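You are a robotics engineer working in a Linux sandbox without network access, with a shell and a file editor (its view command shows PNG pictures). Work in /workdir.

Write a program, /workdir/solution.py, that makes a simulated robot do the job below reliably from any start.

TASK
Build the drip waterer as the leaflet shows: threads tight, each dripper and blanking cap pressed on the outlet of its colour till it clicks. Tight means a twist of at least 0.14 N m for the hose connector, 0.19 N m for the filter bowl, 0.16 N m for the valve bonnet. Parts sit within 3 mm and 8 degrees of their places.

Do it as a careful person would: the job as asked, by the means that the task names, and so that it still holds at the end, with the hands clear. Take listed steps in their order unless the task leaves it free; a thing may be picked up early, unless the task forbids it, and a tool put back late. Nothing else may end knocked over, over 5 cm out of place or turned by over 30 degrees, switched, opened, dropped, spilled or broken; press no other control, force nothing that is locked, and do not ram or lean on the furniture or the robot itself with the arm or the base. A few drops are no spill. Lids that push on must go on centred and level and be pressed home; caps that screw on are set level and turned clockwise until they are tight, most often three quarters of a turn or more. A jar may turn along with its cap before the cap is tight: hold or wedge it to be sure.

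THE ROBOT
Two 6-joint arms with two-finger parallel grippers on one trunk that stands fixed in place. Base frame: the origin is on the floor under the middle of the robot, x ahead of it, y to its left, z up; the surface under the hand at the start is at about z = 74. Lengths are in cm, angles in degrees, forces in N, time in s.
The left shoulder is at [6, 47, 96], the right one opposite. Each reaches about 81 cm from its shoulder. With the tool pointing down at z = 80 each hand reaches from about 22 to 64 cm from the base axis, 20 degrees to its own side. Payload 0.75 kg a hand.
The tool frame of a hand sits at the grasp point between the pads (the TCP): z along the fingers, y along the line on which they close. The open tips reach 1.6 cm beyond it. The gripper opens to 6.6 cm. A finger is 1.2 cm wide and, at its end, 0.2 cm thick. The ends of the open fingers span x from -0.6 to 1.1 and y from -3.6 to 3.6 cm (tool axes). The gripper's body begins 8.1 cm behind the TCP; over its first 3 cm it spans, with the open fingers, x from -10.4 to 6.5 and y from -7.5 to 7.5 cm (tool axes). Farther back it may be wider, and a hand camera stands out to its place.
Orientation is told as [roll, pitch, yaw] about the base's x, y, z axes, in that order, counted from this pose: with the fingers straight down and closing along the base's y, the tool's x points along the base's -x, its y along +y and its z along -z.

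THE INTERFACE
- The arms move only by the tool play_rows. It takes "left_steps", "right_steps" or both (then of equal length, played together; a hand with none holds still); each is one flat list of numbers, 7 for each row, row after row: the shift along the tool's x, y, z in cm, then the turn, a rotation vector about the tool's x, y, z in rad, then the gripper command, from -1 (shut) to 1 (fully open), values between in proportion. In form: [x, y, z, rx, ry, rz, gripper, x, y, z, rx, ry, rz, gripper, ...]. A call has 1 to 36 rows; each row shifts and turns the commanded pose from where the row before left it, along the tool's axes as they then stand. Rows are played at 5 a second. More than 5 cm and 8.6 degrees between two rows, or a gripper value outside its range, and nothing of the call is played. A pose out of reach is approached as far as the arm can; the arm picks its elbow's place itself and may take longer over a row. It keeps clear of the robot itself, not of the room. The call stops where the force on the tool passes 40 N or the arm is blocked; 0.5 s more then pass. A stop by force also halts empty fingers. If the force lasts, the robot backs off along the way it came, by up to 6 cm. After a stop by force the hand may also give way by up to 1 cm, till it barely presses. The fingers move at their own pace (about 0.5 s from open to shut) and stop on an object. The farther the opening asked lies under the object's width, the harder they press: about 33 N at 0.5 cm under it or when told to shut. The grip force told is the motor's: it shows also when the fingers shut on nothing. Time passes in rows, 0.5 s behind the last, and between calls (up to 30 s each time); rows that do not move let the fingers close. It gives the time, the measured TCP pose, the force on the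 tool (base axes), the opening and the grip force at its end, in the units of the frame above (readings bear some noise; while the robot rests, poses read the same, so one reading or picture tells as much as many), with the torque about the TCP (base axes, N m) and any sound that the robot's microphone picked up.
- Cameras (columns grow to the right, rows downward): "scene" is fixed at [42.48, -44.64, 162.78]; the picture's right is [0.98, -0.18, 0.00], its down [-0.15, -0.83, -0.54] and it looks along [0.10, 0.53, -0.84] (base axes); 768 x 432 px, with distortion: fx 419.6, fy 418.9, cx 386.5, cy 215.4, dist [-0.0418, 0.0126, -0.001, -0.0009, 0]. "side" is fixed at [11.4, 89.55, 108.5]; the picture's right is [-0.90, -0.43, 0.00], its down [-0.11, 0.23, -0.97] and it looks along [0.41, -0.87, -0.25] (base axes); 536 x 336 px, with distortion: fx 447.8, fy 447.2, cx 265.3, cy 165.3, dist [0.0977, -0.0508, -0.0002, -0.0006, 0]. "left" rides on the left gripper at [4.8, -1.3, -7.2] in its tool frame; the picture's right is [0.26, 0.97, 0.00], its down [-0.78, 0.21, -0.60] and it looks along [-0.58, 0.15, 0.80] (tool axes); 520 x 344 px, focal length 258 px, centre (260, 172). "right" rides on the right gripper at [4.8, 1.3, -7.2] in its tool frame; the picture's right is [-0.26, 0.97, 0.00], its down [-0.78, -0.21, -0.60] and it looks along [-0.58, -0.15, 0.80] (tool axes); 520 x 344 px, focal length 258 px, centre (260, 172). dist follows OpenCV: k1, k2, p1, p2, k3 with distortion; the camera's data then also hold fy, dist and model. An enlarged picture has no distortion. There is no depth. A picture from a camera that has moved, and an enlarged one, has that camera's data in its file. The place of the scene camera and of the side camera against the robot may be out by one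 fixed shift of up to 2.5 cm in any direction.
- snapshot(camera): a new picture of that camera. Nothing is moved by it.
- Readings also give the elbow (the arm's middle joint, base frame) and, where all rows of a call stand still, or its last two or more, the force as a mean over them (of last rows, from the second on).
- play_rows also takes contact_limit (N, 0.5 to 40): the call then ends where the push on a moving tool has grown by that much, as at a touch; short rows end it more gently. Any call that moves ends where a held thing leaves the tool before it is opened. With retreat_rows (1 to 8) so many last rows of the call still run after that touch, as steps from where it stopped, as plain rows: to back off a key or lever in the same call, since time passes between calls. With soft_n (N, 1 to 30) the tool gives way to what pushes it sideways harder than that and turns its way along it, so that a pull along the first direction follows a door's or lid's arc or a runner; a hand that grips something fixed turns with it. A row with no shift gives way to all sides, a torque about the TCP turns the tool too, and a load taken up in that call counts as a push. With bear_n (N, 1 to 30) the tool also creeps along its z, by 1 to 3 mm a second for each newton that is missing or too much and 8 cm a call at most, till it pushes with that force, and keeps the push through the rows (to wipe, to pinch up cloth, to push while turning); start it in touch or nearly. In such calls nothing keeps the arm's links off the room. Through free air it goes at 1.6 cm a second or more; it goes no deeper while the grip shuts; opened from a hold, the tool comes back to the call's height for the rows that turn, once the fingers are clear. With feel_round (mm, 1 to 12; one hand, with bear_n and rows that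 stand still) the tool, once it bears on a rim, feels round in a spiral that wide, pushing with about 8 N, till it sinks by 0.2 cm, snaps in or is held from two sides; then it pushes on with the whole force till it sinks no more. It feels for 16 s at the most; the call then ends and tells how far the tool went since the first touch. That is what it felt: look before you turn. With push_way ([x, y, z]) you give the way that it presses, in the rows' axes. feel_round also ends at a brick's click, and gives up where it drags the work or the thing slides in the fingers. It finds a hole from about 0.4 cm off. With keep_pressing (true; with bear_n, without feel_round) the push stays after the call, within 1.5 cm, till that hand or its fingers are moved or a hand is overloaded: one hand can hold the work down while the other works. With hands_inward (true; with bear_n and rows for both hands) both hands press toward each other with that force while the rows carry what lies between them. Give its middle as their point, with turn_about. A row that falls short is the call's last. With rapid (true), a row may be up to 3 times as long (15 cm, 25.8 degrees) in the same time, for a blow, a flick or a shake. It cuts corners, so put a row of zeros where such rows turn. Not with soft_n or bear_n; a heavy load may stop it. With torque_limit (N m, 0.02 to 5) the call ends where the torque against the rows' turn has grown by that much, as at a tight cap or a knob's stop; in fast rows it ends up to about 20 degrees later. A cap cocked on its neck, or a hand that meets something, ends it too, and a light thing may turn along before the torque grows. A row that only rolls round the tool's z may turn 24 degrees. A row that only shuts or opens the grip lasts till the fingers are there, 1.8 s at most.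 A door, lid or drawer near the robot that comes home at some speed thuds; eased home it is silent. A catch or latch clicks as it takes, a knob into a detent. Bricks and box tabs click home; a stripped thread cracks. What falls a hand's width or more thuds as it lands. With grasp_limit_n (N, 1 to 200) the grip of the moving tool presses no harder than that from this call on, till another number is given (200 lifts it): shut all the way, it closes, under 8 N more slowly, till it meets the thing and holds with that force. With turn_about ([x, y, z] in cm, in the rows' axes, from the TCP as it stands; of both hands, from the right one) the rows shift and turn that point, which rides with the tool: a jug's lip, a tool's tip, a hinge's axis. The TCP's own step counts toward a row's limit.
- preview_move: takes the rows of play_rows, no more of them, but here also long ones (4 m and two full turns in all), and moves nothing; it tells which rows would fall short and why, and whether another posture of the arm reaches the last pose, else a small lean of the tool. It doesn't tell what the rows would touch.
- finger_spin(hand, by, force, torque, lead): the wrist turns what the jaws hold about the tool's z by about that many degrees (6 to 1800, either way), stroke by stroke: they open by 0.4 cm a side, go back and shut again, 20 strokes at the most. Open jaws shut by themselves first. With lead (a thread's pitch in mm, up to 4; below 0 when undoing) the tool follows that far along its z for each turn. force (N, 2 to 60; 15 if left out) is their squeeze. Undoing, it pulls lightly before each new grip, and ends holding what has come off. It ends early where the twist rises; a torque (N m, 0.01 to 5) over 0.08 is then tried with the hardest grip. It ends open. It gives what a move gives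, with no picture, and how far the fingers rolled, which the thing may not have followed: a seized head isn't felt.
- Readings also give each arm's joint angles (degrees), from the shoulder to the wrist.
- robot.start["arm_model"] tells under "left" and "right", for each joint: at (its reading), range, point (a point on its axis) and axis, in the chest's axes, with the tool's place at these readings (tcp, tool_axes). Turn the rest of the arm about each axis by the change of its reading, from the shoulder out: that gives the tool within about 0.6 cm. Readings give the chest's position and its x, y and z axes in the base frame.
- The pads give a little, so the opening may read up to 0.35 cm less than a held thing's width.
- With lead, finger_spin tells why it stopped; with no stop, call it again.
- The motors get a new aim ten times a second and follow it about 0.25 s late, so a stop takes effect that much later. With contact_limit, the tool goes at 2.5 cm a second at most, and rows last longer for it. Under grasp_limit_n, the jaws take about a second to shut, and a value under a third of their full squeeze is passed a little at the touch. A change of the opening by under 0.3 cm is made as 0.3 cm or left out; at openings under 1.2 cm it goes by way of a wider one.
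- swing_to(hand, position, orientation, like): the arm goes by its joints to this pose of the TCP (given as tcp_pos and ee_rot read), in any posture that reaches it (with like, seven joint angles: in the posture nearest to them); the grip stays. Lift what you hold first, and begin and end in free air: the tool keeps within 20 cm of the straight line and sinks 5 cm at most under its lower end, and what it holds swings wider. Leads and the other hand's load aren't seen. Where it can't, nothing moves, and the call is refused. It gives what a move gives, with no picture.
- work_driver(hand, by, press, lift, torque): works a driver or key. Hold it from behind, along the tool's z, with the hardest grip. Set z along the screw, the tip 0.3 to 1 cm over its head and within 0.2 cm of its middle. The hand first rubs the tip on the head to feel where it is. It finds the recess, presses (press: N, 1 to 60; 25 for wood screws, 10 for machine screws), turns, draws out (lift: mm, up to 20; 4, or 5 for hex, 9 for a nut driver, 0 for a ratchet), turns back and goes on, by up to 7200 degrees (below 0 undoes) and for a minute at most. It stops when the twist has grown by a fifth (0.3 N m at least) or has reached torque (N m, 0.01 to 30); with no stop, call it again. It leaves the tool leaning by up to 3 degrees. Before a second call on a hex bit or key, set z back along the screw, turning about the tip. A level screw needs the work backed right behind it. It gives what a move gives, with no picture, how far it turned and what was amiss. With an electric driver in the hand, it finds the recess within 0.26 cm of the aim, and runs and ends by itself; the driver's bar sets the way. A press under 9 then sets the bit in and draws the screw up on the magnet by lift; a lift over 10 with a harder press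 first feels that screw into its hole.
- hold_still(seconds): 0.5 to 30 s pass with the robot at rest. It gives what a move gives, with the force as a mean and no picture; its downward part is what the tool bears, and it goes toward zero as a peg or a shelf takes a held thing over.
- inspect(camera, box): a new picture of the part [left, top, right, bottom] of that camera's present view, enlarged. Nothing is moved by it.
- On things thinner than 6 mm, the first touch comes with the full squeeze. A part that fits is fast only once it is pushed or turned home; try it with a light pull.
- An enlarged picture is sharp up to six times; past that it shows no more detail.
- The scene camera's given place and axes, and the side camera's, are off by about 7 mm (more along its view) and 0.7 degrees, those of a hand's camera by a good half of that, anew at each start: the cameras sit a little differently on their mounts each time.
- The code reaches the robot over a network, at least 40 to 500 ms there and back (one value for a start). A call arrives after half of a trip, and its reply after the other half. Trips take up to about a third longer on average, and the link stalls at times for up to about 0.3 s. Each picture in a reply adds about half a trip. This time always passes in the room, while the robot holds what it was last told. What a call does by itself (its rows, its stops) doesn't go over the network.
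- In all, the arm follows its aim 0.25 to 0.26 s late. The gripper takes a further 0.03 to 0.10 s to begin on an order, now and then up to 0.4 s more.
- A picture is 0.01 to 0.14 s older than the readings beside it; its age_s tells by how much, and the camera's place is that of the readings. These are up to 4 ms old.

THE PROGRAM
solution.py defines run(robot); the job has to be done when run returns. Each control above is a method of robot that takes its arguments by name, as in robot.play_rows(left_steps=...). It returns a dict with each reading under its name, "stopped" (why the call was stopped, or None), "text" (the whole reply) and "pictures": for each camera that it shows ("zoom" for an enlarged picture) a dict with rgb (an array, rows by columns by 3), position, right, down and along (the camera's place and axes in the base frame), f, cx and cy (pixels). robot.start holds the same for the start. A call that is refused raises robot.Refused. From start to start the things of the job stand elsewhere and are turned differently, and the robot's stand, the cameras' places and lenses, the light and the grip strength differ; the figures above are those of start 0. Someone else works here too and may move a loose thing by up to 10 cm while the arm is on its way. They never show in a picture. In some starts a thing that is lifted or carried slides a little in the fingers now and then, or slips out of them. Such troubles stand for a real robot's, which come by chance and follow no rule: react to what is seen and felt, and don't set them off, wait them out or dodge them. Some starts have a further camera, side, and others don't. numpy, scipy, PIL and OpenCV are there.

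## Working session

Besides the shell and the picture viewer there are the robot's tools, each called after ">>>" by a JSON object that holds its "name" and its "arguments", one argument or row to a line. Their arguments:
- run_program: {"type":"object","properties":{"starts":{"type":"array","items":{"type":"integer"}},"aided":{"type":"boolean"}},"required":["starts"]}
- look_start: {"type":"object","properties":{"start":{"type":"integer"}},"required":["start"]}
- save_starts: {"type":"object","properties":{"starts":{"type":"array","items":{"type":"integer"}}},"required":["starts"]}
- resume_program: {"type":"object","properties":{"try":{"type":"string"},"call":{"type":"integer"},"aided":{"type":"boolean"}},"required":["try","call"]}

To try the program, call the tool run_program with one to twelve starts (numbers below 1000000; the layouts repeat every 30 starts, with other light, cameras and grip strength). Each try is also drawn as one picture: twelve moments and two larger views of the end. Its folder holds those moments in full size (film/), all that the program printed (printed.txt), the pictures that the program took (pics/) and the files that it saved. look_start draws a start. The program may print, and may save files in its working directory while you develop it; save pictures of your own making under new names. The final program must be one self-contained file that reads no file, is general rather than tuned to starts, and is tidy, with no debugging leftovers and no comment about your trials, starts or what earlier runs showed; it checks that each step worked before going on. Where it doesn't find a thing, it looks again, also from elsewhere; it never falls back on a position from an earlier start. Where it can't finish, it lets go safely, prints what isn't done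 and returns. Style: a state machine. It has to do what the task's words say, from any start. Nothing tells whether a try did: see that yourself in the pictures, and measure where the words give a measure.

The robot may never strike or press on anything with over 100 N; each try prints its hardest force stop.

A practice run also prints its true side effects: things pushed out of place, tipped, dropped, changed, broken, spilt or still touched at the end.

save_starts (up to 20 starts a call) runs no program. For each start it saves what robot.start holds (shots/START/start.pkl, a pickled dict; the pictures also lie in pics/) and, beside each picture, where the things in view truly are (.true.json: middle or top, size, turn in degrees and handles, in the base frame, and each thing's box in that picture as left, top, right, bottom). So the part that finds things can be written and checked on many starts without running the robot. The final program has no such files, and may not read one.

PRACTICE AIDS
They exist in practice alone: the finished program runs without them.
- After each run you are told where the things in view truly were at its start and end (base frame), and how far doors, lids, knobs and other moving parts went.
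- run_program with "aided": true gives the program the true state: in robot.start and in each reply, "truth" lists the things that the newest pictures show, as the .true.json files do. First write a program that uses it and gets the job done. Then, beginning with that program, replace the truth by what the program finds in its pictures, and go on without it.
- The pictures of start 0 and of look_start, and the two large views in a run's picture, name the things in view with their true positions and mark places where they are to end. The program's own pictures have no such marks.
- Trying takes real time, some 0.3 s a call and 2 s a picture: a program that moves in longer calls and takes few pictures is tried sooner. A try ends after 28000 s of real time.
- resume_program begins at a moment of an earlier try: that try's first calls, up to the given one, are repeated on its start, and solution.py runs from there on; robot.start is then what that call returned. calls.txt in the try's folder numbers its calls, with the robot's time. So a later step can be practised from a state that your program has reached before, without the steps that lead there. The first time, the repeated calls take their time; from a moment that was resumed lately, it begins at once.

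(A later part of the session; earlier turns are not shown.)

```bash
cd /workdir; cp -r src src_v41; cat src/a_geometry.py src/b_picture.py src/b_shades.py src/c_manifold.py
```

```text
"""Builds the drip waterer of the leaflet with a two-armed robot.

Lengths are in cm, angles in rad and forces in N.  Poses are 4 x 4 matrices.
"""
import collections
import contextlib
import copy
import functools
import itertools

import cv2
import numpy as np
from scipy.spatial import ConvexHull
from scipy.spatial.transform import Rotation

DEG = np.pi / 180
TABLE = 74.0
UP = np.array([0.0, 0.0, 1.0])
TOOL_DOWN = np.diag([-1.0, 1.0, -1.0])


# ---------------------------------------------------------------- geometry

def rot_x(a):
    c, s = np.cos(a), np.sin(a)
    return np.array([[1, 0, 0], [0, c, -s], [0, s, c]])


def rot_y(a):
    c, s = np.cos(a), np.sin(a)
    return np.array([[c, 0, s], [0, 1, 0], [-s, 0, c]])


def rot_z(a):
    c, s = np.cos(a), np.sin(a)
    return np.array([[c, -s, 0], [s, c, 0], [0, 0, 1]])


def turn(vector):
    return Rotation.from_rotvec(vector).as_matrix()


def turn_vector(matrix):
    return Rotation.from_matrix(matrix).as_rotvec()


def frame(rotation=None, position=(0, 0, 0)):
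    pose = np.eye(4)
    if rotation is not None:
        pose[:3, :3] = rotation
    pose[:3, 3] = position
    return pose


def inverse(pose):
    return frame(pose[:3, :3].T, -pose[:3, :3].T @ pose[:3, 3])


def apply(pose, points):
    return np.asarray(points, float) @ pose[:3, :3].T + pose[:3, 3]


def step_pose(step):
    """The pose made of a shift step[:3] and a turn step[3:]."""
    return frame(turn(step[3:]), step[:3])


def pose_step(pose):
    return np.concatenate([pose[:3, 3], turn_vector(pose[:3, :3])])


def shifted(pose, shift):
    return frame(pose[:3, :3], pose[:3, 3] + shift)


def norm(vector):
    return float(np.linalg.norm(vector))


def unit(vectors):
    vectors = np.asarray(vectors, float)
    return vectors / np.maximum(np.linalg.norm(vectors, axis=-1, keepdims=True), 1e-9)


def wrap(angle):
    return (angle + np.pi) % (2 * np.pi) - np.pi


def heading(vector):
    return float(np.arctan2(vector[1], vector[0]))


def angle_between(a, b):
    return float(np.arccos(np.clip(unit(a) @ unit(b), -1, 1)))


def turn_onto(a, b):
    """The smallest turn that takes direction a to direction b."""
    return turn(unit(np.cross(a, b)) * angle_between(a, b))


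def circle(count):
    a = (np.arange(count) + 0.5) * 2 * np.pi / count
    return np.stack([np.cos(a), np.sin(a), 0 * a], -1)


def on_table(x, y, yaw=0.0):
    return frame(rot_z(yaw), (x, y, TABLE))


# ---------------------------------------------------------------- pictures

TONES = np.array([[0.2, 0.6, 0.4], [0.2, -0.6, 0.4], [0.2, 0.0, -0.8]], np.float32)


class Picture:
    """A picture with its pinhole model; points are given in the camera's frame."""

    def __init__(self, data):
        self.f, self.centre = float(data["f"]), np.array([data["cx"], data["cy"]]) - 0.5
        self.rgb = np.ascontiguousarray(data["rgb"], np.uint8)
        if "dist" in data:
            seen = np.array([[self.f, 0, self.centre[0]], [0, data.get("fy", self.f), self.centre[1]], [0, 0, 1]])
            ideal = seen.copy()
            ideal[1, 1] = self.f
            self.rgb = cv2.undistort(self.rgb, seen, np.array(data["dist"], float), None, ideal)
        u, _, v = np.linalg.svd(np.array([data["right"], data["down"], data["along"]], float).T)
        self.pose = frame(u @ v, data["position"])
        self.size = np.array(self.rgb.shape[1::-1])
        self.colour = cv2.GaussianBlur(self.rgb.astype(np.float32), (0, 0), 0.6)
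        self.value = self.colour.max(axis=2)
        self.tones = self.colour @ TONES
        self.hidden, self.solids = np.zeros(self.value.shape, np.uint8), []

    def project(self, points):
        return self.centre + self.f * points[..., :2] / np.maximum(points[..., 2:], 0.5)

    def rays(self, pixels):
        flat = (np.asarray(pixels, float) - self.centre) / self.f
        return np.concatenate([flat, np.ones_like(flat[..., :1])], -1)

    def box(self, point, radius):
        """The part of the picture that shows a ball about the point."""
        half = min(self.f * radius / point[2], self.size.min() / 2)
        middle = np.clip(self.project(point), half, self.size - half)
        return [int(edge) for edge in (*middle - half, *middle + half)]

    def hide(self, points, margin):
        """Marks the convex hull of the points as a thing in the way."""
        self.solids.append(ConvexHull(points).equations)
        hull = cv2.convexHull(np.round(self.project(points)).astype(np.int32))
        cv2.fillConvexPoly(self.hidden, hull, 1)
        cv2.polylines(self.hidden, [hull], True, 1, max(1, int(round(2 * margin * self.f))))

    def behind(self, hulls):
        """A copy in which these hulls stand in the way too."""
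        other = copy.copy(self)
        other.solids = self.solids + [ConvexHull(points).equations for points in hulls]
        return other

    def shows(self, pixels, border=2):
        inside = np.all((pixels >= border) & (pixels <= self.size - 1 - border), axis=-1)
        spot = np.clip(np.round(pixels), 0, self.size - 1).astype(int)
        return inside & (self.hidden[spot[..., 1], spot[..., 0]] == 0)

    def sees(self, points):
        """Which points lie in view, with no marked thing before them."""
        pixels = self.project(points)
        seen = np.all((pixels >= 2) & (pixels <= self.size - 3), axis=-1) & (points[:, 2] > 2)
        for faces in self.solids:
            rate = points @ faces[:, :3].T
            crossing = -faces[:, 3] / np.where(np.abs(rate) < 1e-9, 1e-9, rate)
            enter, leave = np.where(rate < 0, crossing, 0).max(1), np.where(rate < 0, 1, crossing).min(1)
            seen &= enter > np.minimum(leave, 0.98)
        return seen


def sample(image, pixels):
    """Image values at a 2-d array of pixel positions."""
    return cv2.remap(image, np.ascontiguousarray(pixels, np.float32), None, cv2.INTER_LINEAR,
                     borderMode=cv2.BORDER_REPLICATE)


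def peak(scores, offsets):
    """Place and height of the maximum of each row, and whether it lies inside the row."""
    rows = np.arange(len(scores))
    best = scores.argmax(axis=1)
    mid = np.clip(best, 1, scores.shape[1] - 2)
    a, b, c = scores[rows, mid - 1], scores[rows, mid], scores[rows, mid + 1]
    fraction = np.clip(0.5 * (a - c) / np.minimum(a - 2 * b + c, -1e-9), -1, 1)
    return offsets[mid] + fraction * (offsets[1] - offsets[0]), b, best == mid


def normal_rows(picture, points, normals):
    """How the pixels move along their normals with a shift and a turn about the camera."""
    x, y, z = points.T
    by_shift = picture.f / z[:, None] * np.stack(
        [normals[:, 0], normals[:, 1], -(normals[:, 0] * x + normals[:, 1] * y) / z], -1)
    return np.hstack([by_shift, np.cross(points, by_shift)])


def image_normals(picture, points, tangents):
    along = unit(picture.project(points + 0.01 * tangents) - picture.project(points))
    return np.stack([along[:, 1], -along[:, 0]], -1)


def hits_cylinder(points, eye, centre, radius, top):
    """Whether an upright cylinder stands between each point and the eye above it."""
    way = eye - points
    last = np.clip((top - points[:, 2]) / np.maximum(way[:, 2], 1e-6), 0, 1)
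    start = points[:, :2] - centre
    t = np.clip(-(start * way[:, :2]).sum(1) / np.maximum((way[:, :2] ** 2).sum(1), 1e-9), 0, last)
    return (last > 0) & (np.linalg.norm(start + t[:, None] * way[:, :2], axis=1) < radius)


def hits_box(points, eye, low, high):
    way = eye - points
    way = np.where(np.abs(way) < 1e-9, 1e-9, way)
    a, b = (low - points) / way, (high - points) / way
    enter, leave = np.minimum(a, b).max(axis=1), np.maximum(a, b).min(axis=1)
    return (enter < leave) & (leave > 0) & (enter < 1)




# ---------------------------------------------------------------- colours
# Colours are judged against that of the table's wood, which takes out the light and the camera's cast.

WOOD = np.array([195, 187, 174], np.float32)
HUES = {"red": (26, 8), "orange": (42, 9), "brass": (66, 13), "yellow": (76, 9), "green": (160, 22),
        "teal": (215, 14), "blue": (253, 13)}


def ramp(values, zero, one):
    return np.clip((values - zero) / (one - zero), 0, 1).astype(np.float32)


class Shades:
    """Tells for an array of colours how much each is like a named colour, from 0 to 1."""

    def __init__(self, colours, wood=WOOD):
        r, g, b = np.moveaxis(colours / wood, -1, 0)
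        total, self.light = r + g + b + 0.05, np.maximum(np.maximum(r, g), b)
        red, self.yellow = (r - g) / total, ((r + g) / 2 - b) / total
        self.hue, self.saturation = np.arctan2(self.yellow, red), np.hypot(red, self.yellow)
        self.plain = ramp(self.saturation, 0.17, 0.12)

    def roughly(self, colour, tolerance=2.0):
        """Likeness that holds in any light and shadow."""
        if colour not in HUES:
            return np.maximum(ramp(self.saturation, 0.24, 0.16), ramp(self.light, 0.25, 0.15))
        off = np.abs(wrap(self.hue - HUES[colour][0] * DEG)) / (HUES[colour][1] * DEG * tolerance)
        return ramp(off, 1.6, 0.7) * ramp(self.saturation, 0.09, 0.16) * ramp(self.light, 0.1, 0.25)

    def on_wood(self, scale):
        """Maps of likeness for a picture of the table with so many pixels to the cm."""
        light, yellow, plain = self.light, self.yellow, self.plain
        mean, square = (cv2.GaussianBlur(light ** power, (0, 0), 0.15 * scale) for power in (1, 2))
        speckle = np.sqrt(np.maximum(square - mean ** 2, 0))
        return {**{colour: self.roughly(colour, 1.0) for colour in HUES},
                "white": plain * ramp(light, 1.02, 1.17) * ramp(yellow, 0.01, -0.01),
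                "ivory": plain * ramp(light, 0.6, 0.9) * ramp(yellow, 0.03, 0.005),
                "pale": plain * ramp(light, 0.35, 0.6) * ramp(yellow, 0.012, -0.015) * ramp(speckle, 0.3, 0.18),
                "grey": plain * ramp(light, 0.35, 0.5) * ramp(yellow, -0.008, -0.028),
                "slate": plain * ramp(light, 0.15, 0.3) * ramp(light, 1.0, 0.78),
                "steel": plain * ramp(speckle, 0.05, 0.12) * ramp(yellow, 0.025, -0.005),
                "black": ramp(light, 0.85, 0.55),
                "hollow": ramp(light, 0.8, 0.55) * np.maximum(ramp(yellow, 0.05, 0.01), ramp(light, 0.3, 0.2)),
                "wood": ramp(self.saturation, 0.13, 0.09) * ramp(yellow, -0.035, -0.02)
                * ramp(light, 0.25, 0.4) * ramp(light, 1.3, 1.2)}
# ---------------------------------------------------------------- the manifold
# Its frame: origin under the middle of the plate, x from the tap to the outlets, z up.

PLATE = np.array([[-17.5, -6.25, 0.25], [17.5, 6.25, 1.78]])
BLOCK = np.array([[2.4, -5.6, 0.0], [16.8, 5.6, 5.8]])
PIPE = np.array([[-15.0, -1.3, 0.0], [3.0, 1.3, 5.1]])
SEAT_Z, NECK_Z, POST_RADIUS = 5.8, 7.0, 0.4
PORTS = {"tap": (-14.8, 1.7, 1.0), "filter": (-8.0, 2.6, 1.87), "valve": (-1.2, 1.85, 1.28)}
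OUTLETS = [(x, y) for y in (2.6, -2.6) for x in (5.0, 9.6, 14.2)]
RING_RADIUS, RING_WIDTH = 1.495, 0.43

# Printed words (middle x, middle y, z, letter height), and the straight strokes of their letters.
WORDS = [("TAP", -14.8, -4.686, 1.83, 0.849), ("FILTER", -8.0, -4.686, 1.83, 0.849),
         ("VALVE", -1.2, -4.686, 1.83, 0.849), ("FERN", 5.0, 0.353, 5.83, 0.587),
         ("SHUT", 9.6, 0.353, 5.83, 0.587), ("BASIL", 14.2, 0.353, 5.83, 0.584),
         ("SHUT", 5.0, -4.847, 5.83, 0.587), ("POTHOS", 9.6, -4.847, 5.83, 0.55),
         ("CACTUS", 14.2, -4.847, 5.83, 0.55)]
STEM = (0.2, 0.1, 0.2, 0.9)
LETTERS = {
    "A": (1.050, [(0.19, 0.15, 0.40, 0.75), (0.86, 0.15, 0.65, 0.75)]),
    "B": (1.050, [STEM, (0.35, 0.08, 0.65, 0.08), (0.35, 0.92, 0.6, 0.92)]),
    "C": (1.050, [(0.165, 0.35, 0.165, 0.65)]),
    "E": (0.969, [STEM, (0.4, 0.08, 0.85, 0.08), (0.4, 0.92, 0.82, 0.92)]),
    "F": (0.888, [STEM, (0.4, 0.92, 0.77, 0.92)]),
    "H": (1.050, [STEM, (0.85, 0.1, 0.85, 0.9), (0.38, 0.51, 0.67, 0.51)]),
    "I": (0.404, [STEM]),
    "L": (0.888, [STEM, (0.4, 0.08, 0.77, 0.08)]),
    "N": (1.050, [(0.19, 0.1, 0.19, 0.55), (0.86, 0.45, 0.86, 0.9)]),
    "O": (1.131, [(0.165, 0.35, 0.165, 0.65), (0.965, 0.35, 0.965, 0.65)]),
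    "P": (0.969, [STEM, (0.35, 0.92, 0.6, 0.92)]),
    "R": (1.050, [STEM, (0.35, 0.92, 0.65, 0.92)]),
    "S": (0.969, []),
    "T": (0.888, [(0.444, 0.1, 0.444, 0.75), (0.08, 0.92, 0.8, 0.92)]),
    "U": (1.050, [(0.19, 0.35, 0.19, 0.9), (0.85, 0.35, 0.85, 0.9)]),
    "V": (0.969, [(0.16, 0.85, 0.35, 0.33), (0.81, 0.85, 0.62, 0.33)]),
}
KERNED = ("TA", "LT", "VA", "LV")


def printed_lines():
    """Points, tangents and widths of the bright lines printed on the manifold."""
    points, tangents, widths = [], [], []
    for word, x, y, z, height in WORDS:
        pen, strokes = 0.0, []
        for i, letter in enumerate(word):
            advance, shape = LETTERS[letter]
            strokes += [np.add(stroke, (pen, 0, pen, 0)) for stroke in shape]
            pen += advance - (0.108 if word[i:i + 2] in KERNED else 0)
        for stroke in strokes:
            a, b = (np.append((end - (pen / 2, 0.5)) * height + (x, y), z) for end in (stroke[:2], stroke[2:]))
            count = int(np.ceil(norm(b - a) / 0.22))
            for t in (np.arange(count) + 0.5) / count:
                points.append(a + t * (b - a))
                tangents.append(unit(b - a))
                widths.append(0.2 * height)
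    for x, y in OUTLETS:
        for way in circle(28):
            points.append(way * RING_RADIUS + (x, y, 5.83))
            tangents.append(np.cross(UP, way))
            widths.append(RING_WIDTH)
    return np.array(points), np.array(tangents), np.array(widths)


def plate_border():
    """Points on the plate's border at table height, with their outward directions."""
    points, outward = [], []
    for axis in (0, 1):
        for sign in (-1, 1):
            for t in np.arange(PLATE[0, 1 - axis] + 0.6, PLATE[1, 1 - axis] - 0.5, 0.7):
                point, way = np.zeros(3), np.zeros(3)
                point[axis], point[1 - axis], way[axis] = sign * PLATE[1, axis], t, sign
                points.append(point)
                outward.append(way)
    return np.array(points), np.array(outward)


LINE_POINTS, LINE_TANGENTS, LINE_WIDTHS = printed_lines()
BORDER_POINTS, BORDER_OUTWARD = plate_border()
BODY_CYLINDERS = ([((x, 0), radius, SEAT_Z) for x, radius, _ in PORTS.values()]
                  + [((x, 0), radius, NECK_Z) for x, _, radius in PORTS.values()]
                  + [(outlet, POST_RADIUS, NECK_Z) for outlet in OUTLETS])


def unblocked(points, eye, mounted):
    """Which points the eye sees past the manifold's body and the (centre, radius, top) cylinders on it."""
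    blocked = hits_box(points, eye, *BLOCK) | hits_box(points, eye, *PIPE)
    for centre, radius, top in BODY_CYLINDERS + list(mounted):
        blocked |= hits_cylinder(points, eye, centre, radius + 0.15, top)
    return ~blocked


def plate_outline(eye, mounted):
    """The visible outline of the plate: its lower edge on the sides that face the eye, else its upper edge."""
    sight = unit(eye - BORDER_POINTS)
    facing = (sight * BORDER_OUTWARD).sum(1)
    side_on = np.sqrt(facing ** 2 + sight[:, 2] ** 2)
    bevel = 0.2
    levels = np.where(facing > 0, PLATE[0, 2] + bevel, PLATE[1, 2] - bevel)
    points = BORDER_POINTS - bevel * BORDER_OUTWARD + levels[:, None] * UP
    points = points + bevel * (sight[:, 2:] * BORDER_OUTWARD - facing[:, None] * UP) / side_on[:, None]
    keep = unblocked(points, eye, mounted) & unblocked(points + 0.5 * BORDER_OUTWARD, eye, mounted)
    return points[keep], BORDER_OUTWARD[keep]


def search_manifold(picture, guess, covariance, mounted):
    """Coarse manifold poses in the camera's frame: an annealed random search about the guess."""
    eye = inverse(guess)[:3, 3]
    bright = LINE_POINTS[unblocked(LINE_POINTS, eye, mounted)][::2]
    border, outward = plate_outline(eye, mounted)
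    points = apply(guess, np.vstack([bright, border - 0.45 * outward, border + 0.45 * outward]))
    cuts = np.cumsum([len(bright), len(border)])
    scale = picture.f / norm(eye)
    size = int(0.9 * scale) | 1
    ground = cv2.morphologyEx(picture.value, cv2.MORPH_OPEN, np.ones((size, size), np.uint8))
    level = 0.5 * np.percentile(picture.value[picture.hidden == 0], 90)
    dark = np.clip((level - ground) / (0.3 * level) + 0.5, 0, 1).astype(np.float32)
    lines = (np.clip((picture.value - ground) / (0.8 * level) - 0.2, 0, 1) * dark).astype(np.float32)
    shown = (picture.hidden == 0).astype(np.float32)
    random = np.random.default_rng(0)
    root = np.linalg.cholesky(covariance)
    draws = random.normal(size=(2500, 6)) * 1.2
    draws[0] = 0
    for stage, blur in enumerate((0.7, 0.6, 0.5, 0.4, 0.3, 0.25, 0.2, 0.15, 0.12, 0.1)):
        maps = [np.pad(cv2.GaussianBlur(m * shown, (0, 0), blur * scale), 1) for m in (lines, dark - 0.5)]
        steps = draws @ root.T
        moved = np.einsum("kij,nj->kni", Rotation.from_rotvec(steps[:, 3:]).as_matrix(), points) + steps[:, None, :3]
        on_lines, inside, outside = np.split(picture.project(moved) + 1, cuts, axis=1)
        scores = 3 * sample(maps[0], on_lines).sum(1) - 0.5 * (draws ** 2).sum(1)
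        if len(border):
            scores += sample(maps[1], inside).sum(1) - sample(maps[1], outside).sum(1)
        elite = draws[np.argsort(-scores)[:40]]
        spread = np.cov(elite.T) * 0.4 + np.eye(6) * (0.1 * blur) ** 2
        draws = np.vstack([elite, np.repeat(elite, 15, 0) + random.multivariate_normal(np.zeros(6), spread, 600)])
    return step_pose(root @ elite[0]) @ guess


def manifold_marks(picture, pose, mounted, reach):
    """Finds the printed lines and the plate's outline within reach (cm) of where the pose puts them.

    Gives the model points, the image normals, the pixels found, their weights, which of them are
    printed lines, and the number of line points that should have shown."""
    eye = inverse(pose)[:3, 3]
    free = unblocked(LINE_POINTS, eye, mounted)
    border, outward = plate_outline(eye, mounted)
    model = np.vstack([LINE_POINTS[free], border])
    across = np.vstack([np.cross(LINE_TANGENTS[free], UP), outward]) @ pose[:3, :3].T
    widths = np.concatenate([LINE_WIDTHS[free], np.full(len(border), 0.2)])
    is_line = np.arange(len(model)) < free.sum()
    points = apply(pose, model)
    pixels = picture.project(points)
    normals = image_normals(picture, points, np.cross(pose[:3, 2], across))
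    per_cm = ((picture.project(points + 0.01 * across) - pixels) * normals).sum(1) * 100
    normals, per_cm = normals * np.sign(per_cm)[:, None], np.abs(per_cm)
    flank = np.maximum(widths * per_cm, 1.6)
    keep = (picture.shows(pixels + normals * flank[:, None]) & picture.shows(pixels - normals * flank[:, None])
            & (points[:, 2] > 3) & (widths * per_cm > 0.9))
    model, pixels, normals, per_cm, flank, is_line = (a[keep] for a in (model, pixels, normals, per_cm, flank, is_line))
    if not len(model):
        return model, normals, pixels, per_cm, is_line, 0
    offsets = np.linspace(-1, 1, 21)
    span = np.maximum(reach * per_cm, 1.5)

    def profile(shift):
        distance = offsets * span[:, None] + (shift * flank)[:, None]
        return sample(picture.value, pixels[:, None] + distance[..., None] * normals[:, None])

    left, right = profile(-1), profile(1)
    middle = (profile(-0.4) + profile(0) + profile(0.4)) / 3
    scores = np.where(is_line[:, None], middle - (left + right) / 2, (profile(0.5) - profile(-0.5)))
    place, height, inner = peak(scores, offsets)
    best = np.arange(len(model)), scores.argmax(axis=1)
    clear = np.where(is_line, (middle - np.maximum(left, right))[best] > 0.3 * height, left[best] < 0.6 * right[best])
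    good = inner & clear & (height > 12)
    weights = np.where(is_line, 1.0, 0.3) / (0.3 + 0.012 * per_cm) ** 2
    found = pixels + (place * span)[:, None] * normals
    return model[good], normals[good], found[good], weights[good], is_line[good], int(is_line.sum())


def fit_manifold(pictures, guess, covariance, mounted=(), start=None):
    """The manifold's pose in the camera's frame, its information matrix and the share of lines found."""
    pose = guess if start is None else start
    prior = np.linalg.inv(covariance)
    information, matched, expected = np.zeros((6, 6)), 0, 0
    for reach in (0.35, 0.25, 0.15, 0.1, 0.1):
        marks = [manifold_marks(picture, pose, mounted, reach) for picture in pictures]
        for _ in range(3):
            information, pull, matched = np.zeros((6, 6)), np.zeros(6), 0
            for picture, (model, normals, found, weights, is_line, _) in zip(pictures, marks):
                points = apply(pose, model)
                miss = ((found - picture.project(points)) * normals).sum(1)
                rows = normal_rows(picture, points, normals)
                tolerance = 0.25 * reach * picture.f / points[:, 2] + 0.15
                robust = weights / (1 + (miss / tolerance) ** 2) ** 2
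                information += rows.T @ (rows * robust[:, None])
                pull += rows.T @ (miss * robust)
                matched += int((is_line & (np.abs(miss) < 1.5 * tolerance)).sum())
            pull -= prior @ pose_step(pose @ inverse(guess))
            pose = step_pose(np.linalg.solve(information + prior, pull)) @ pose
        expected = sum(mark[5] for mark in marks)
    return pose, information, matched, expected




def spot_manifold(picture):
    """The middle and the long way of the dark oblong on the table, or None where the picture shows none."""
    xs, ys = np.arange(20, 95, 0.5), np.arange(-35, 60, 0.5)
    grid = np.stack(np.meshgrid(xs, ys, [TABLE + 3], indexing="ij"), -1)[:, :, 0]
    pixels = picture.project(apply(inverse(picture.pose), grid))
    shown, value = picture.shows(pixels), sample(picture.value, pixels)
    dark = np.where(value < 0.5 * np.percentile(value[shown], 75), 1.0, -1.0) * shown
    near = np.stack(np.meshgrid(*[np.arange(-23, 23.1, 0.5)] * 2, [0], indexing="ij"), -1)[:, :, 0]
    best, place = 0.0, None
    for yaw in np.arange(-180, 0, 4) * DEG:
        beyond = (np.abs(near @ rot_z(yaw)) - PLATE[1])[..., :2].max(-1)
        scores = cv2.filter2D(dark, -1, (beyond < 0) - 1.0 * ((beyond > 1) & (beyond < 4)), borderType=0)
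        i, j = np.unravel_index(scores.argmax(), scores.shape)
        if scores[i, j] > max(best, 0.8 * (beyond < 0).sum()):
            best, place = scores[i, j], (xs[i], ys[j], yaw)
    return place


def ring_colours(picture, pose, mounted):
    """The colours that the picture shows on each outlet's ring."""
    eye, colours = inverse(pose)[:3, 3], []
    for outlet in OUTLETS:
        points = circle(24) * RING_RADIUS + (*outlet, SEAT_Z)
        pixels = picture.project(apply(pose, points))
        colours.append(sample(picture.colour, pixels[None])[0][picture.shows(pixels) & unblocked(points, eye, mounted)])
    return colours
```

```bash
cd /workdir; cat src/d_parts.py src/f_calibration.py
```

```text
# ---------------------------------------------------------------- the parts
# A part's frame: origin in the middle of its foot, z along its axis.

class Kind:
    """A kind of part: a stack of (radius, top, colour) cylinders with holes in its foot and top, and how it is gripped.

    Its key colour tells it best from the table; the allowance is for edges that show poorly, and so place it less well."""

    def __init__(self, name, stack, holes, tips, squeeze, key=None, allowance=0.0):
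        self.name, self.tips, self.squeeze, self.allowance = name, tips, squeeze, allowance
        self.mouth, self.bore = holes
        self.radii = np.array([layer[0] for layer in stack])
        self.levels = np.array([0.0] + [layer[1] for layer in stack])
        self.colours = [layer[2] for layer in stack]
        self.radius, self.height, self.key = self.radii.max(), self.levels[-1], key or self.colours[-1]
        self.skin, self.skin_colours, self.skin_areas = map(np.array, zip(*self.patches()))
        shoulder = self.levels[1:][self.radii > 0.7 * self.radius].max()
        self.waist, self.blunt = shoulder / 2, shoulder > self.height - 0.3
        self.halo = np.array([(self.radius + 0.35) * way + (way[0] < 0) * shoulder * UP for way in circle(12)
                              if way[0] > -0.9 or self.blunt]
                             + [(0, side * (self.radius + 0.35), share * shoulder) for side in (-1, 1) for share in (0.3, 0.7)])
        # Groups of ways to rest on the table: standing, lying, and on its head where that looks different.
        self.postures = [[np.eye(4)], [frame(rot_z(yaw * DEG)) @ self.posture(90 * DEG) for yaw in range(0, 360, 15)]]
        self.postures += [[self.posture(np.pi)]] if self.blunt and not self.bore else []

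    def patches(self):
        """Patches of the side toward +x and of both ends: place, colour, and area as seen from +x, +z and -z."""
        for k, (radius, low, high, colour) in enumerate(self.layers()):
            count, inner = max(1, round((high - low) / 0.6)), self.radii[k + 1:].max(initial=self.bore)
            for row, share in itertools.product(range(count), (-0.7, -0.25, 0.25, 0.7)):
                place = radius * np.sqrt(1 - share ** 2), radius * share, low + (row + 0.5) * (high - low) / count
                yield place, colour, (radius * (high - low) / count / 2, 0, 0)
            for share, way in itertools.product((0.35, 0.7) if radius > inner + 0.1 else (), circle(8)):
                area = (radius ** 2 - inner ** 2) * 0.375 * share
                yield (inner + share * (radius - inner)) * way + high * UP, colour, (0, area, 0)
        for way in circle(8):
            yield (self.radii[0] + self.mouth) / 2 * way, self.colours[-1], (0, 0, (self.radii[0] ** 2 - self.mouth ** 2) * np.pi / 8)
        for way in circle(4) if self.bore else ():
            colour = "black" if self.key in HUES else "hollow"
            yield 0.5 * self.bore * way + self.height * UP, colour, (0, np.pi * self.bore ** 2 / 4, 0)

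    def layers(self):
        return zip(self.radii, self.levels[:-1], self.levels[1:], self.colours)

    def hull(self):
        return np.vstack([circle(12) * radius + level * UP for radius, *levels, _ in self.layers() for level in levels])

    def posture(self, pitch):
        """The part's frame when it touches the table at this pitch, with its waist over the origin."""
        lowest = min((level - self.waist) * np.cos(pitch) - radius * abs(np.sin(pitch))
                     for radius, *levels, _ in self.layers() for level in levels)
        return frame(rot_y(pitch), -lowest * UP) @ frame(None, -self.waist * UP)

    def resting(self, pose):
        """The nearest pose in which the part stands, lies or stands on its head on the table."""
        pitch = np.round(angle_between(pose[:3, 2], UP) / (np.pi / 2)) * np.pi / 2
        return on_table(*apply(pose, self.waist * UP)[:2], heading(pose[:, 2])) @ self.posture(pitch)

    def hides(self, points, eye):
        """Whether the part stands between each point and the eye."""
        way = eye - points
        rise = np.where(np.abs(way[:, 2]) < 1e-6, 1e-6, way[:, 2])
        nearest = -(points[:, :2] * way[:, :2]).sum(1) / np.maximum((way[:, :2] ** 2).sum(1), 1e-9)
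        hidden = np.zeros(len(points), bool)
        for radius, low, high, _ in self.layers():
            ends = np.clip(np.sort([(low + 0.01 - points[:, 2]) / rise, (high - 0.01 - points[:, 2]) / rise], 0), 0, 1)
            closest = points[:, :2] + np.clip(nearest, *ends)[:, None] * way[:, :2]
            hidden |= (ends[1] > ends[0]) & (np.linalg.norm(closest, axis=1) < radius - 0.01)
        return hidden

    def edges(self, eye, spacing=0.16):
        """Points and tangents on the rims, colour borders and flanks that the eye sees."""
        rims = [(self.radii[0], 0.0), (self.radii[-1], self.height)]
        rims += [hole for hole in [(self.mouth, 0.0), (self.bore, self.height)] if hole[0]]
        rims += [(max(self.radii[k - 1:k + 1]), self.levels[k]) for k in range(1, len(self.radii))]
        points, tangents = [], []
        for radius, level in rims:
            ways = circle(int(2 * np.pi * radius / spacing))
            points.append(ways * radius + level * UP)
            tangents.append(np.cross(UP, ways))
        for radius, low, high, _ in self.layers():
            if norm(eye[:2]) > 1.5 * radius:
                levels = np.arange(low + spacing, high - spacing / 2, spacing)[:, None]
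                for side in (-1, 1):
                    angle = heading(eye) + side * np.arccos(radius / norm(eye[:2]))
                    points.append(radius * rot_z(angle)[:, 0] + levels * UP)
                    tangents.append(np.tile(UP, (len(levels), 1)))
        points, tangents = np.vstack(points), np.vstack(tangents)
        seen = ~self.hides(points, eye)
        return points[seen], tangents[seen]


SCREEN = Kind("filter screen", [(1.35, 0.57, "ivory"), (1.32, 2.3, "slate"), (1.35, 2.87, "ivory"),
                                (1.32, 4.63, "slate"), (1.37, 5.2, "ivory")], (1.13, 1.13), 2.0, 200, "hollow", 0.1)
BOWL = Kind("filter bowl", [(2.41, 5.98, "teal"), (2.24, 6.2, "teal")], (1.95, 0), 3.4, 25)
PISTON = Kind("valve piston", [(0.83, 0.37, "brass"), (0.88, 0.67, "black"), (0.86, 2.39, "brass"),
                               (0.39, 3.28, "brass"), (0.3, 3.4, "brass")], (0, 0), 1.45, 200)
SPRING = Kind("valve spring", [(0.69, 2.0, "steel")], (0.53, 0.53), 0.6, 200, allowance=0.2)
BONNET = Kind("valve bonnet", [(1.815, 4.9, "pale"), (1.63, 5.1, "grey")], (1.36, 0), 3.2, 25)
CONNECTOR = Kind("hose connector", [(1.62, 1.7, "orange"), (1.45, 1.9, "orange"), (0.79, 2.7, "orange"),
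                                    (0.98, 2.9, "orange"), (0.79, 3.62, "orange"), (0.88, 3.82, "black"),
                                    (0.8, 4.18, "orange"), (0.72, 4.3, "orange")], (1.08, 0.43), 0.6, 25)
DRIPPERS = {colour: Kind(colour + " dripper", [(1.22, 1.8, colour), (1.04, 2.0, colour), (0.3, 2.95, colour),
                                               (0.2, 3.1, colour)], (0.55, 0), 0.65, 200)
            for colour in ("red", "green", "yellow", "blue")}
CAP = Kind("blanking cap", [(0.98, 1.6, "pale"), (0.78, 1.8, "white")], (0.55, 0), 0.55, 200)
LEFT_KINDS = [SCREEN, BOWL, PISTON, SPRING, BONNET, CONNECTOR]
RIGHT_KINDS = [*DRIPPERS.values(), CAP]


def visible_edges(picture, kind, pose):
    """The edges of a part (its pose in the camera's frame) that the picture can show."""
    points, tangents = kind.edges(inverse(pose)[:3, 3])
    keep = picture.sees(apply(pose, points))
    return points[keep], tangents[keep]


def visible_skin(picture, kind, pose):
    """Points of the part's own colour that the picture can show, with their shares of its area."""
    eye = inverse(pose)[:3, 3]
    points = kind.skin @ rot_z(heading(eye)).T
    areas = kind.skin_areas @ (norm(eye[:2]), max(eye[2] - kind.height, 0), max(-eye[2], 0))
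    keep = picture.sees(apply(pose, points)) & ~kind.hides(points, eye) & ~np.isin(kind.skin_colours, ("black", "hollow"))
    return points[keep], areas[keep] / max(areas[keep].sum(), 1e-6)


def window(picture, kind, pose, margin):
    """The rows and columns of the picture about a part, their corner, and the pixels to the cm."""
    middle = apply(pose, kind.height / 2 * UP)
    scale = picture.f / max(middle[2], 3)
    half = 1.3 * scale * (np.hypot(kind.radius, kind.height / 2) + margin)
    low = np.clip(picture.project(middle) - half, 0, picture.size - 8).astype(int)
    high = np.clip(picture.project(middle) + half, low + 8, picture.size).astype(int)
    return (slice(low[1], high[1]), slice(low[0], high[0])), low, scale


def edge_field(tones, scale):
    """The thin edges of a picture, as vectors of twice their angle."""
    tones = cv2.GaussianBlur(tones, (0, 0), max(0.4, 0.025 * scale))
    dx, dy = (cv2.Sobel(tones, cv2.CV_32F, *order, scale=0.125) for order in ((1, 0), (0, 1)))
    field = np.dstack([(dx * dx - dy * dy).sum(2), 2 * (dx * dy).sum(2)])
    around = cv2.dilate(np.linalg.norm(field, axis=2), np.ones((max(3, int(0.1 * scale) | 1),) * 2, np.uint8))
    return field / (around + (80 / max(scale, 20)) ** 2)[..., None]


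def projections(picture, pose, steps, points):
    """The pixels of a part's points for each of these steps from its pose."""
    turns = pose[:3, :3] @ Rotation.from_rotvec(steps[:, 3:]).as_matrix()
    return picture.project(points @ turns.transpose(0, 2, 1) + apply(pose, steps[:, :3])[:, None])


def evolve(score, modes, blurs):
    """The weights of the modes (steps of one standard deviation) that score best, bred on ever sharper pictures."""
    random = np.random.default_rng(0)
    draws = random.normal(size=(1200, len(modes))) * 1.2
    draws[0] = 0
    for blur in blurs:
        elite = draws[np.argsort(0.5 * (draws ** 2).sum(1) - score(draws @ modes, blur))[:25]]
        floor = (0.4 * blur / np.abs(modes * (1, 1, 1, 2, 2, 2)).max(1)).clip(0, 0.3)
        children = random.multivariate_normal(0 * elite[0], 0.3 * np.cov(elite.T) + np.diag(floor ** 2), 300)
        draws = np.vstack([elite, np.repeat(elite, 12, 0) + children])
    return elite[0]


def search_part(picture, kind, guess, modes):
    """Coarse weights of the modes that fit the part's edges and colour to the picture."""
    points, tangents = visible_edges(picture, kind, guess)
    if len(points) < 10:
        return np.zeros(len(modes))
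    spread = np.linalg.norm(modes[:, :3], axis=1).max()
    region, corner, scale = window(picture, kind, guess, 3 * spread)
    field, tint = edge_field(picture.tones[region], scale), Shades(picture.colour[region]).roughly(kind.key)
    skin, areas = visible_skin(picture, kind, guess)

    def score(steps, blur):
        soft = cv2.GaussianBlur(field, (0, 0), max(blur * scale, 0.5)) * (blur / 0.035) ** 0.7
        pixels = projections(picture, guess, steps, points)
        along = unit(projections(picture, guess, steps, points + 0.01 * tangents) - pixels)
        found = sample(np.pad(soft, ((1, 1), (1, 1), (0, 0))), pixels - corner + 1)
        match = found[..., 0] * (along[..., 1] ** 2 - along[..., 0] ** 2) - 2 * found[..., 1] * along.prod(-1)
        coloured = sample(tint, projections(picture, guess, steps, skin) - corner) @ areas if len(skin) else 0
        return 60 * match.mean(1) + 50 * np.minimum(coloured, 0.7)

    return evolve(score, modes, np.geomspace(np.clip(0.35 * spread, 0.06, 0.2), 0.035, 5))


COIL, WIRE = 0.62, 0.09


def coil_probes(picture, pose):
    """Points of the spring with weights: either side of its outline, and on and inside its nearer end's wire."""
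    eye, ways = inverse(pose)[:3, 3], circle(32)
    levels = sorted((WIRE, SPRING.height - WIRE), key=lambda level: abs(eye[2] - level))
    near, far = (COIL * ways + level * UP for level in levels)
    front = ways @ eye > COIL
    sides = [COIL * rot_z(heading(eye) + side * np.pi / 2)[:, 0] + level * UP
             for side in (-1, 1) for level in np.linspace(*levels, 8)]
    points = np.vstack([near[~front], far[front], sides])
    tangents = np.vstack([np.cross(UP, ways[~front]), np.cross(UP, ways[front]), np.tile(UP, (len(sides), 1))])
    normals = unit(np.cross(tangents, eye - points))
    normals *= np.sign((normals * (points - SPRING.height / 2 * UP)).sum(1))[:, None]
    seen = picture.sees(apply(pose, points))
    outline = [(points + (WIRE + side * depth) * normals)[seen] for side in (-1, 1) for depth in (0.05, 0.18)]
    inward = unit(np.cross(np.cross(UP, ways), eye - near))
    inward *= -np.sign((inward * ways).sum(1))[:, None]
    ring = [near, near + 1.3 * WIRE * inward, near - 1.3 * WIRE * inward]
    return ((np.vstack(outline), np.repeat([0.5, 0.5, -0.5, -0.5], seen.sum()) / max(seen.sum(), 0.7 * len(seen))),
            (np.vstack(ring), np.repeat([1, -0.5, -0.5], len(ways)) / len(ways)))


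def fit_coil(picture, guess, modes):
    """The spring's pose in an enlarged picture, by its outline's roughness and its wire's glint, and its support."""
    spread = np.linalg.norm(modes[:, :3], axis=1).max()
    region, corner, scale = window(picture, SPRING, guess, 3 * spread)
    light = np.log(picture.colour[region].min(axis=2) + 12)
    disc = cv2.getStructuringElement(cv2.MORPH_ELLIPSE, (int(0.22 * scale) | 1,) * 2)
    filled, bared = (cv2.morphologyEx(light, way, disc) for way in (cv2.MORPH_CLOSE, cv2.MORPH_OPEN))
    steel = Shades(picture.colour[region]).roughly("steel")
    maps = ramp(filled - bared, 0.1, 0.4) * steel, (light - bared) / np.maximum(filled - bared, 0.3) * steel

    def matches(steps, blur):
        probes = coil_probes(picture, guess @ step_pose(steps[0]))
        return [sample(cv2.GaussianBlur(image, (0, 0), blur * scale), projections(picture, guess, steps, points) - corner)
                @ weights if len(points) else np.zeros(len(steps)) for image, (points, weights) in zip(maps, probes)]

    blurs = np.geomspace(np.clip(0.4 * spread, 0.08, 0.2), 0.015, 8)
    step = evolve(lambda steps, blur: np.dot((100, 100), matches(steps, blur)), modes, blurs) @ modes
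    return guess @ step_pose(step), 0.72 * float(np.sum(matches(step[None], 0.015)))


def part_marks(picture, kind, pose, reach):
    """The part's edge points, their image normals and how far (cm) the picture's edges lie off them."""
    model, tangents = visible_edges(picture, kind, pose)
    if len(model) < 10:
        return np.zeros((0, 3)), np.zeros((0, 2)), np.zeros((0, 2)), np.zeros(0, bool)
    points = apply(pose, model)
    pixels, normals = picture.project(points), image_normals(picture, points, tangents @ pose[:3, :3].T)
    scale = picture.f / points[:, 2]
    offsets, span, flank = np.linspace(-1, 1, 15), np.maximum(reach * scale, 1.6), np.maximum(0.03 * scale, 0.8)
    places = pixels[:, None] + (offsets * span[:, None])[..., None] * normals[:, None]
    across, along = (normals * flank[:, None])[:, None], (normals[:, ::-1] * (-1, 1) * 0.05 * scale[:, None])[:, None]
    step = sum(sample(picture.tones, places + k * along + across) - sample(picture.tones, places + k * along - across)
               for k in (-1, 0, 1)) / 3
    place, height, inner = peak(np.linalg.norm(step, axis=2) * (1 - 0.3 * offsets ** 2), offsets)
    return model, normals, pixels + (place * span)[:, None] * normals, inner & (height > 4)


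def likeness(picture, kind, pose):
    """The share of the part's visible surface that has about its colour."""
    skin, areas = visible_skin(picture, kind, pose)
    if not len(skin):
        return 0.0
    return float(Shades(sample(picture.colour, picture.project(apply(pose, skin))[None])[0]).roughly(kind.key) @ areas)


def fit_part(picture, kind, guess, modes):
    """The part's pose in the camera's frame, and the share of its edges that the picture bears out."""
    if kind is SPRING and picture.f > 40 * guess[2, 3]:
        return fit_coil(picture, guess, modes)
    weights, support = search_part(picture, kind, guess, modes), 0.0
    expected = 0.9 * len(visible_edges(picture, kind, guess)[0])
    for reach in (0.12, 0.09, 0.07, 0.06):
        model, normals, found, good = part_marks(picture, kind, guess @ step_pose(weights @ modes), reach)
        if not len(model):
            return guess, 0.0
        for _ in range(3):
            pose = guess @ step_pose(weights @ modes)
            points = apply(pose, model)
            scale = picture.f / points[:, 2]
            miss = ((found - picture.project(points)) * normals).sum(1) / scale
            by_shift = normal_rows(picture, points, normals)[:, :3] / scale[:, None] @ pose[:3, :3]
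            rows = np.hstack([by_shift, np.cross(model, by_shift)]) @ modes.T
            tolerance = np.maximum(0.45 * reach, 0.6 / scale)
            trust = good / (1 + (miss / tolerance) ** 2) ** 2 / (2 * tolerance) ** 2
            weights = weights + np.linalg.solve(rows.T @ (rows * trust[:, None]) + np.eye(len(modes)),
                                                rows.T @ (miss * trust) - weights)
            support = float(np.sum(good & (np.abs(miss) < 1.3 * tolerance)) / max(len(model), expected))
    pose = guess @ step_pose(weights @ modes)
    return pose, support * float(ramp(likeness(picture, kind, pose), 0.3, 0.6))


def fit_held(picture, kind, settled, taken):
    """Fits a part in the fingers near the pose it had settled in, or else tipped about the pads from how it was taken.

    Gives the pose that it has settled in now, its pose and its support."""
    pivot, roll = frame(None, (kind.tips + 0.6) * UP), 0.7 * DEG

    def fit(guess, pitch):
        modes = np.array([(0.2, 0, 0, 0, 0, 0), (0, 0.1, 0, 0, 0, 0), (0, 0, 0.25, 0, 0, 0),
                          (-pivot[2, 3] * pitch, 0, 0, 0, pitch, 0), (0, pivot[2, 3] * roll, 0, roll, 0, 0)])
        return fit_part(picture, kind, guess, modes)

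    pose, support = fit(settled, 2 * DEG)
    if support < 0.8:
        fits = [fit(taken @ pivot @ frame(rot_y(angle * DEG)) @ inverse(pivot), 3.5 * DEG) for angle in range(-33, 34, 11)]
        tipped, better = max(fits, key=lambda found: found[1])
        if better > max(support + 0.07 + 0.4 * kind.allowance, 0.5):
            return tipped, tipped, better
    return settled, pose, support


def fit_resting(picture, kind, pose, spread):
    """Fits a part that rests on something, near this pose in the base frame."""
    steps = [np.append(way * spread, 0 * way) for way in np.diag([1, 1, 0.5]) @ pose[:3, :3]]
    turns = np.diag([0.01, 0.01, 0.3 * spread * (abs(pose[2, 2]) < 0.7)]) @ pose[:3, :3]
    steps += [np.append(np.cross(kind.waist * UP, way), way) for way in turns if norm(way)]
    seen, support = fit_part(picture, kind, inverse(picture.pose) @ pose, np.array(steps))
    return picture.pose @ seen, support


def fit_posture(pictures, part):
    """The way of resting near the part's place that the pictures bear out best: its pose and its mean support."""
    kind, fits = part.kind, []
    below = np.append(apply(part.pose, kind.waist * UP)[:2], TABLE)
    for posture in itertools.chain(*kind.postures):
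        poses, supports = zip(*[fit_resting(picture, kind, shifted(posture, below), 0.35) for picture in pictures])
        fits.append((kind.resting(poses[np.argmax(supports)]), np.mean(supports)))
    return max(fits, key=lambda fit: fit[1])

# ---------------------------------------------------------------- calibration

OFFSET_SPREAD = np.array([1.0, 0.5, 0.6, 2.5, 2.2, 2.2]) * DEG
MOUNT_SPREAD = np.array([0.35, 0.35, 0.35, 0.35 * DEG, 0.35 * DEG, 0.35 * DEG])
BASE_SPREAD = np.array([0.5, 0.5, 0.5])
ARM_SCATTER = np.array([0.02, 0.02, 0.02, 0.0006, 0.0006, 0.0006])


class Calibration:
    """Joint offsets, camera mounts and the manifold's place, fitted to all views of the manifold.

    The unknowns are fifteen for each arm, then x, y and yaw for each place the manifold has had."""

    def __init__(self, arms):
        self.arms, self.views = list(arms), []
        self.spread = np.tile(np.concatenate([OFFSET_SPREAD, MOUNT_SPREAD, BASE_SPREAD]), len(arms))
        self.prior = np.zeros(len(self.spread))
        self.values, self.covariance = self.prior.copy(), np.diag(self.spread ** 2)

    @property
    def manifold(self):
        return on_table(*self.values[-3:])

    def relocate(self, pose, shift, yaw):
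        """Begins a new place of the manifold, known to the given shift and yaw."""
        place, spread = [pose[0, 3], pose[1, 3], heading(pose[:, 0])], np.array([shift, shift, yaw])
        self.prior, self.values = np.append(self.prior, place), np.append(self.values, place)
        self.spread = np.append(self.spread, spread)
        self.covariance = np.pad(self.covariance, (0, 3))
        self.covariance[-3:, -3:] = np.diag(spread ** 2)

    def predicted(self, values, arm, joints, end):
        own = values[15 * self.arms.index(arm):][:15]
        camera = forward(arm.shoulder + own[12:], joints + own[:6]) @ arm.camera_place @ step_pose(own[6:12])
        return inverse(camera) @ on_table(*values[end - 3:end])

    def linearised(self, arm, joints, end):
        """The manifold's expected pose in the camera's frame and how it moves with the unknowns."""
        pose = self.predicted(self.values, arm, joints, end)
        rows, first = np.zeros((6, len(self.values))), 15 * self.arms.index(arm)
        for k in [*range(first, first + 15), *range(end - 3, end)]:
            values = self.values.copy()
            values[k] += 1e-5
            rows[:, k] = pose_step(self.predicted(values, arm, joints, end) @ inverse(pose)) / 1e-5
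        return pose, rows

    def expect(self, arm):
        pose, rows = self.linearised(arm, arm.joints, len(self.values))
        return pose, rows @ self.covariance @ rows.T + np.diag((2 * ARM_SCATTER) ** 2)

    def add(self, arm, pose, information):
        """Adds a measured pose of the manifold in the arm's camera and fits the unknowns anew."""
        weight = np.linalg.inv(np.linalg.inv(information + 1e-6 * np.eye(6)) + np.diag(ARM_SCATTER ** 2))
        self.views.append((arm, arm.joints.copy(), len(self.values), pose, weight))
        for robust in (0, 1):
            total, pull = np.diag(self.spread ** -2.0), (self.prior - self.values) / self.spread ** 2
            for owner, joints, end, seen, weight in self.views:
                expected, rows = self.linearised(owner, joints, end)
                miss = pose_step(seen @ inverse(expected))
                weight = weight / (1 + robust * (miss @ weight @ miss) / 30)
                total += rows.T @ weight @ rows
                pull += rows.T @ weight @ miss
            self.covariance = np.linalg.inv(total)
            self.values = self.values + self.covariance @ pull
        for k, owner in enumerate(self.arms):
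            own = self.values[15 * k:][:15]
            owner.offsets, owner.mount, owner.base = own[:6], step_pose(own[6:12]), owner.shoulder + own[12:]
```

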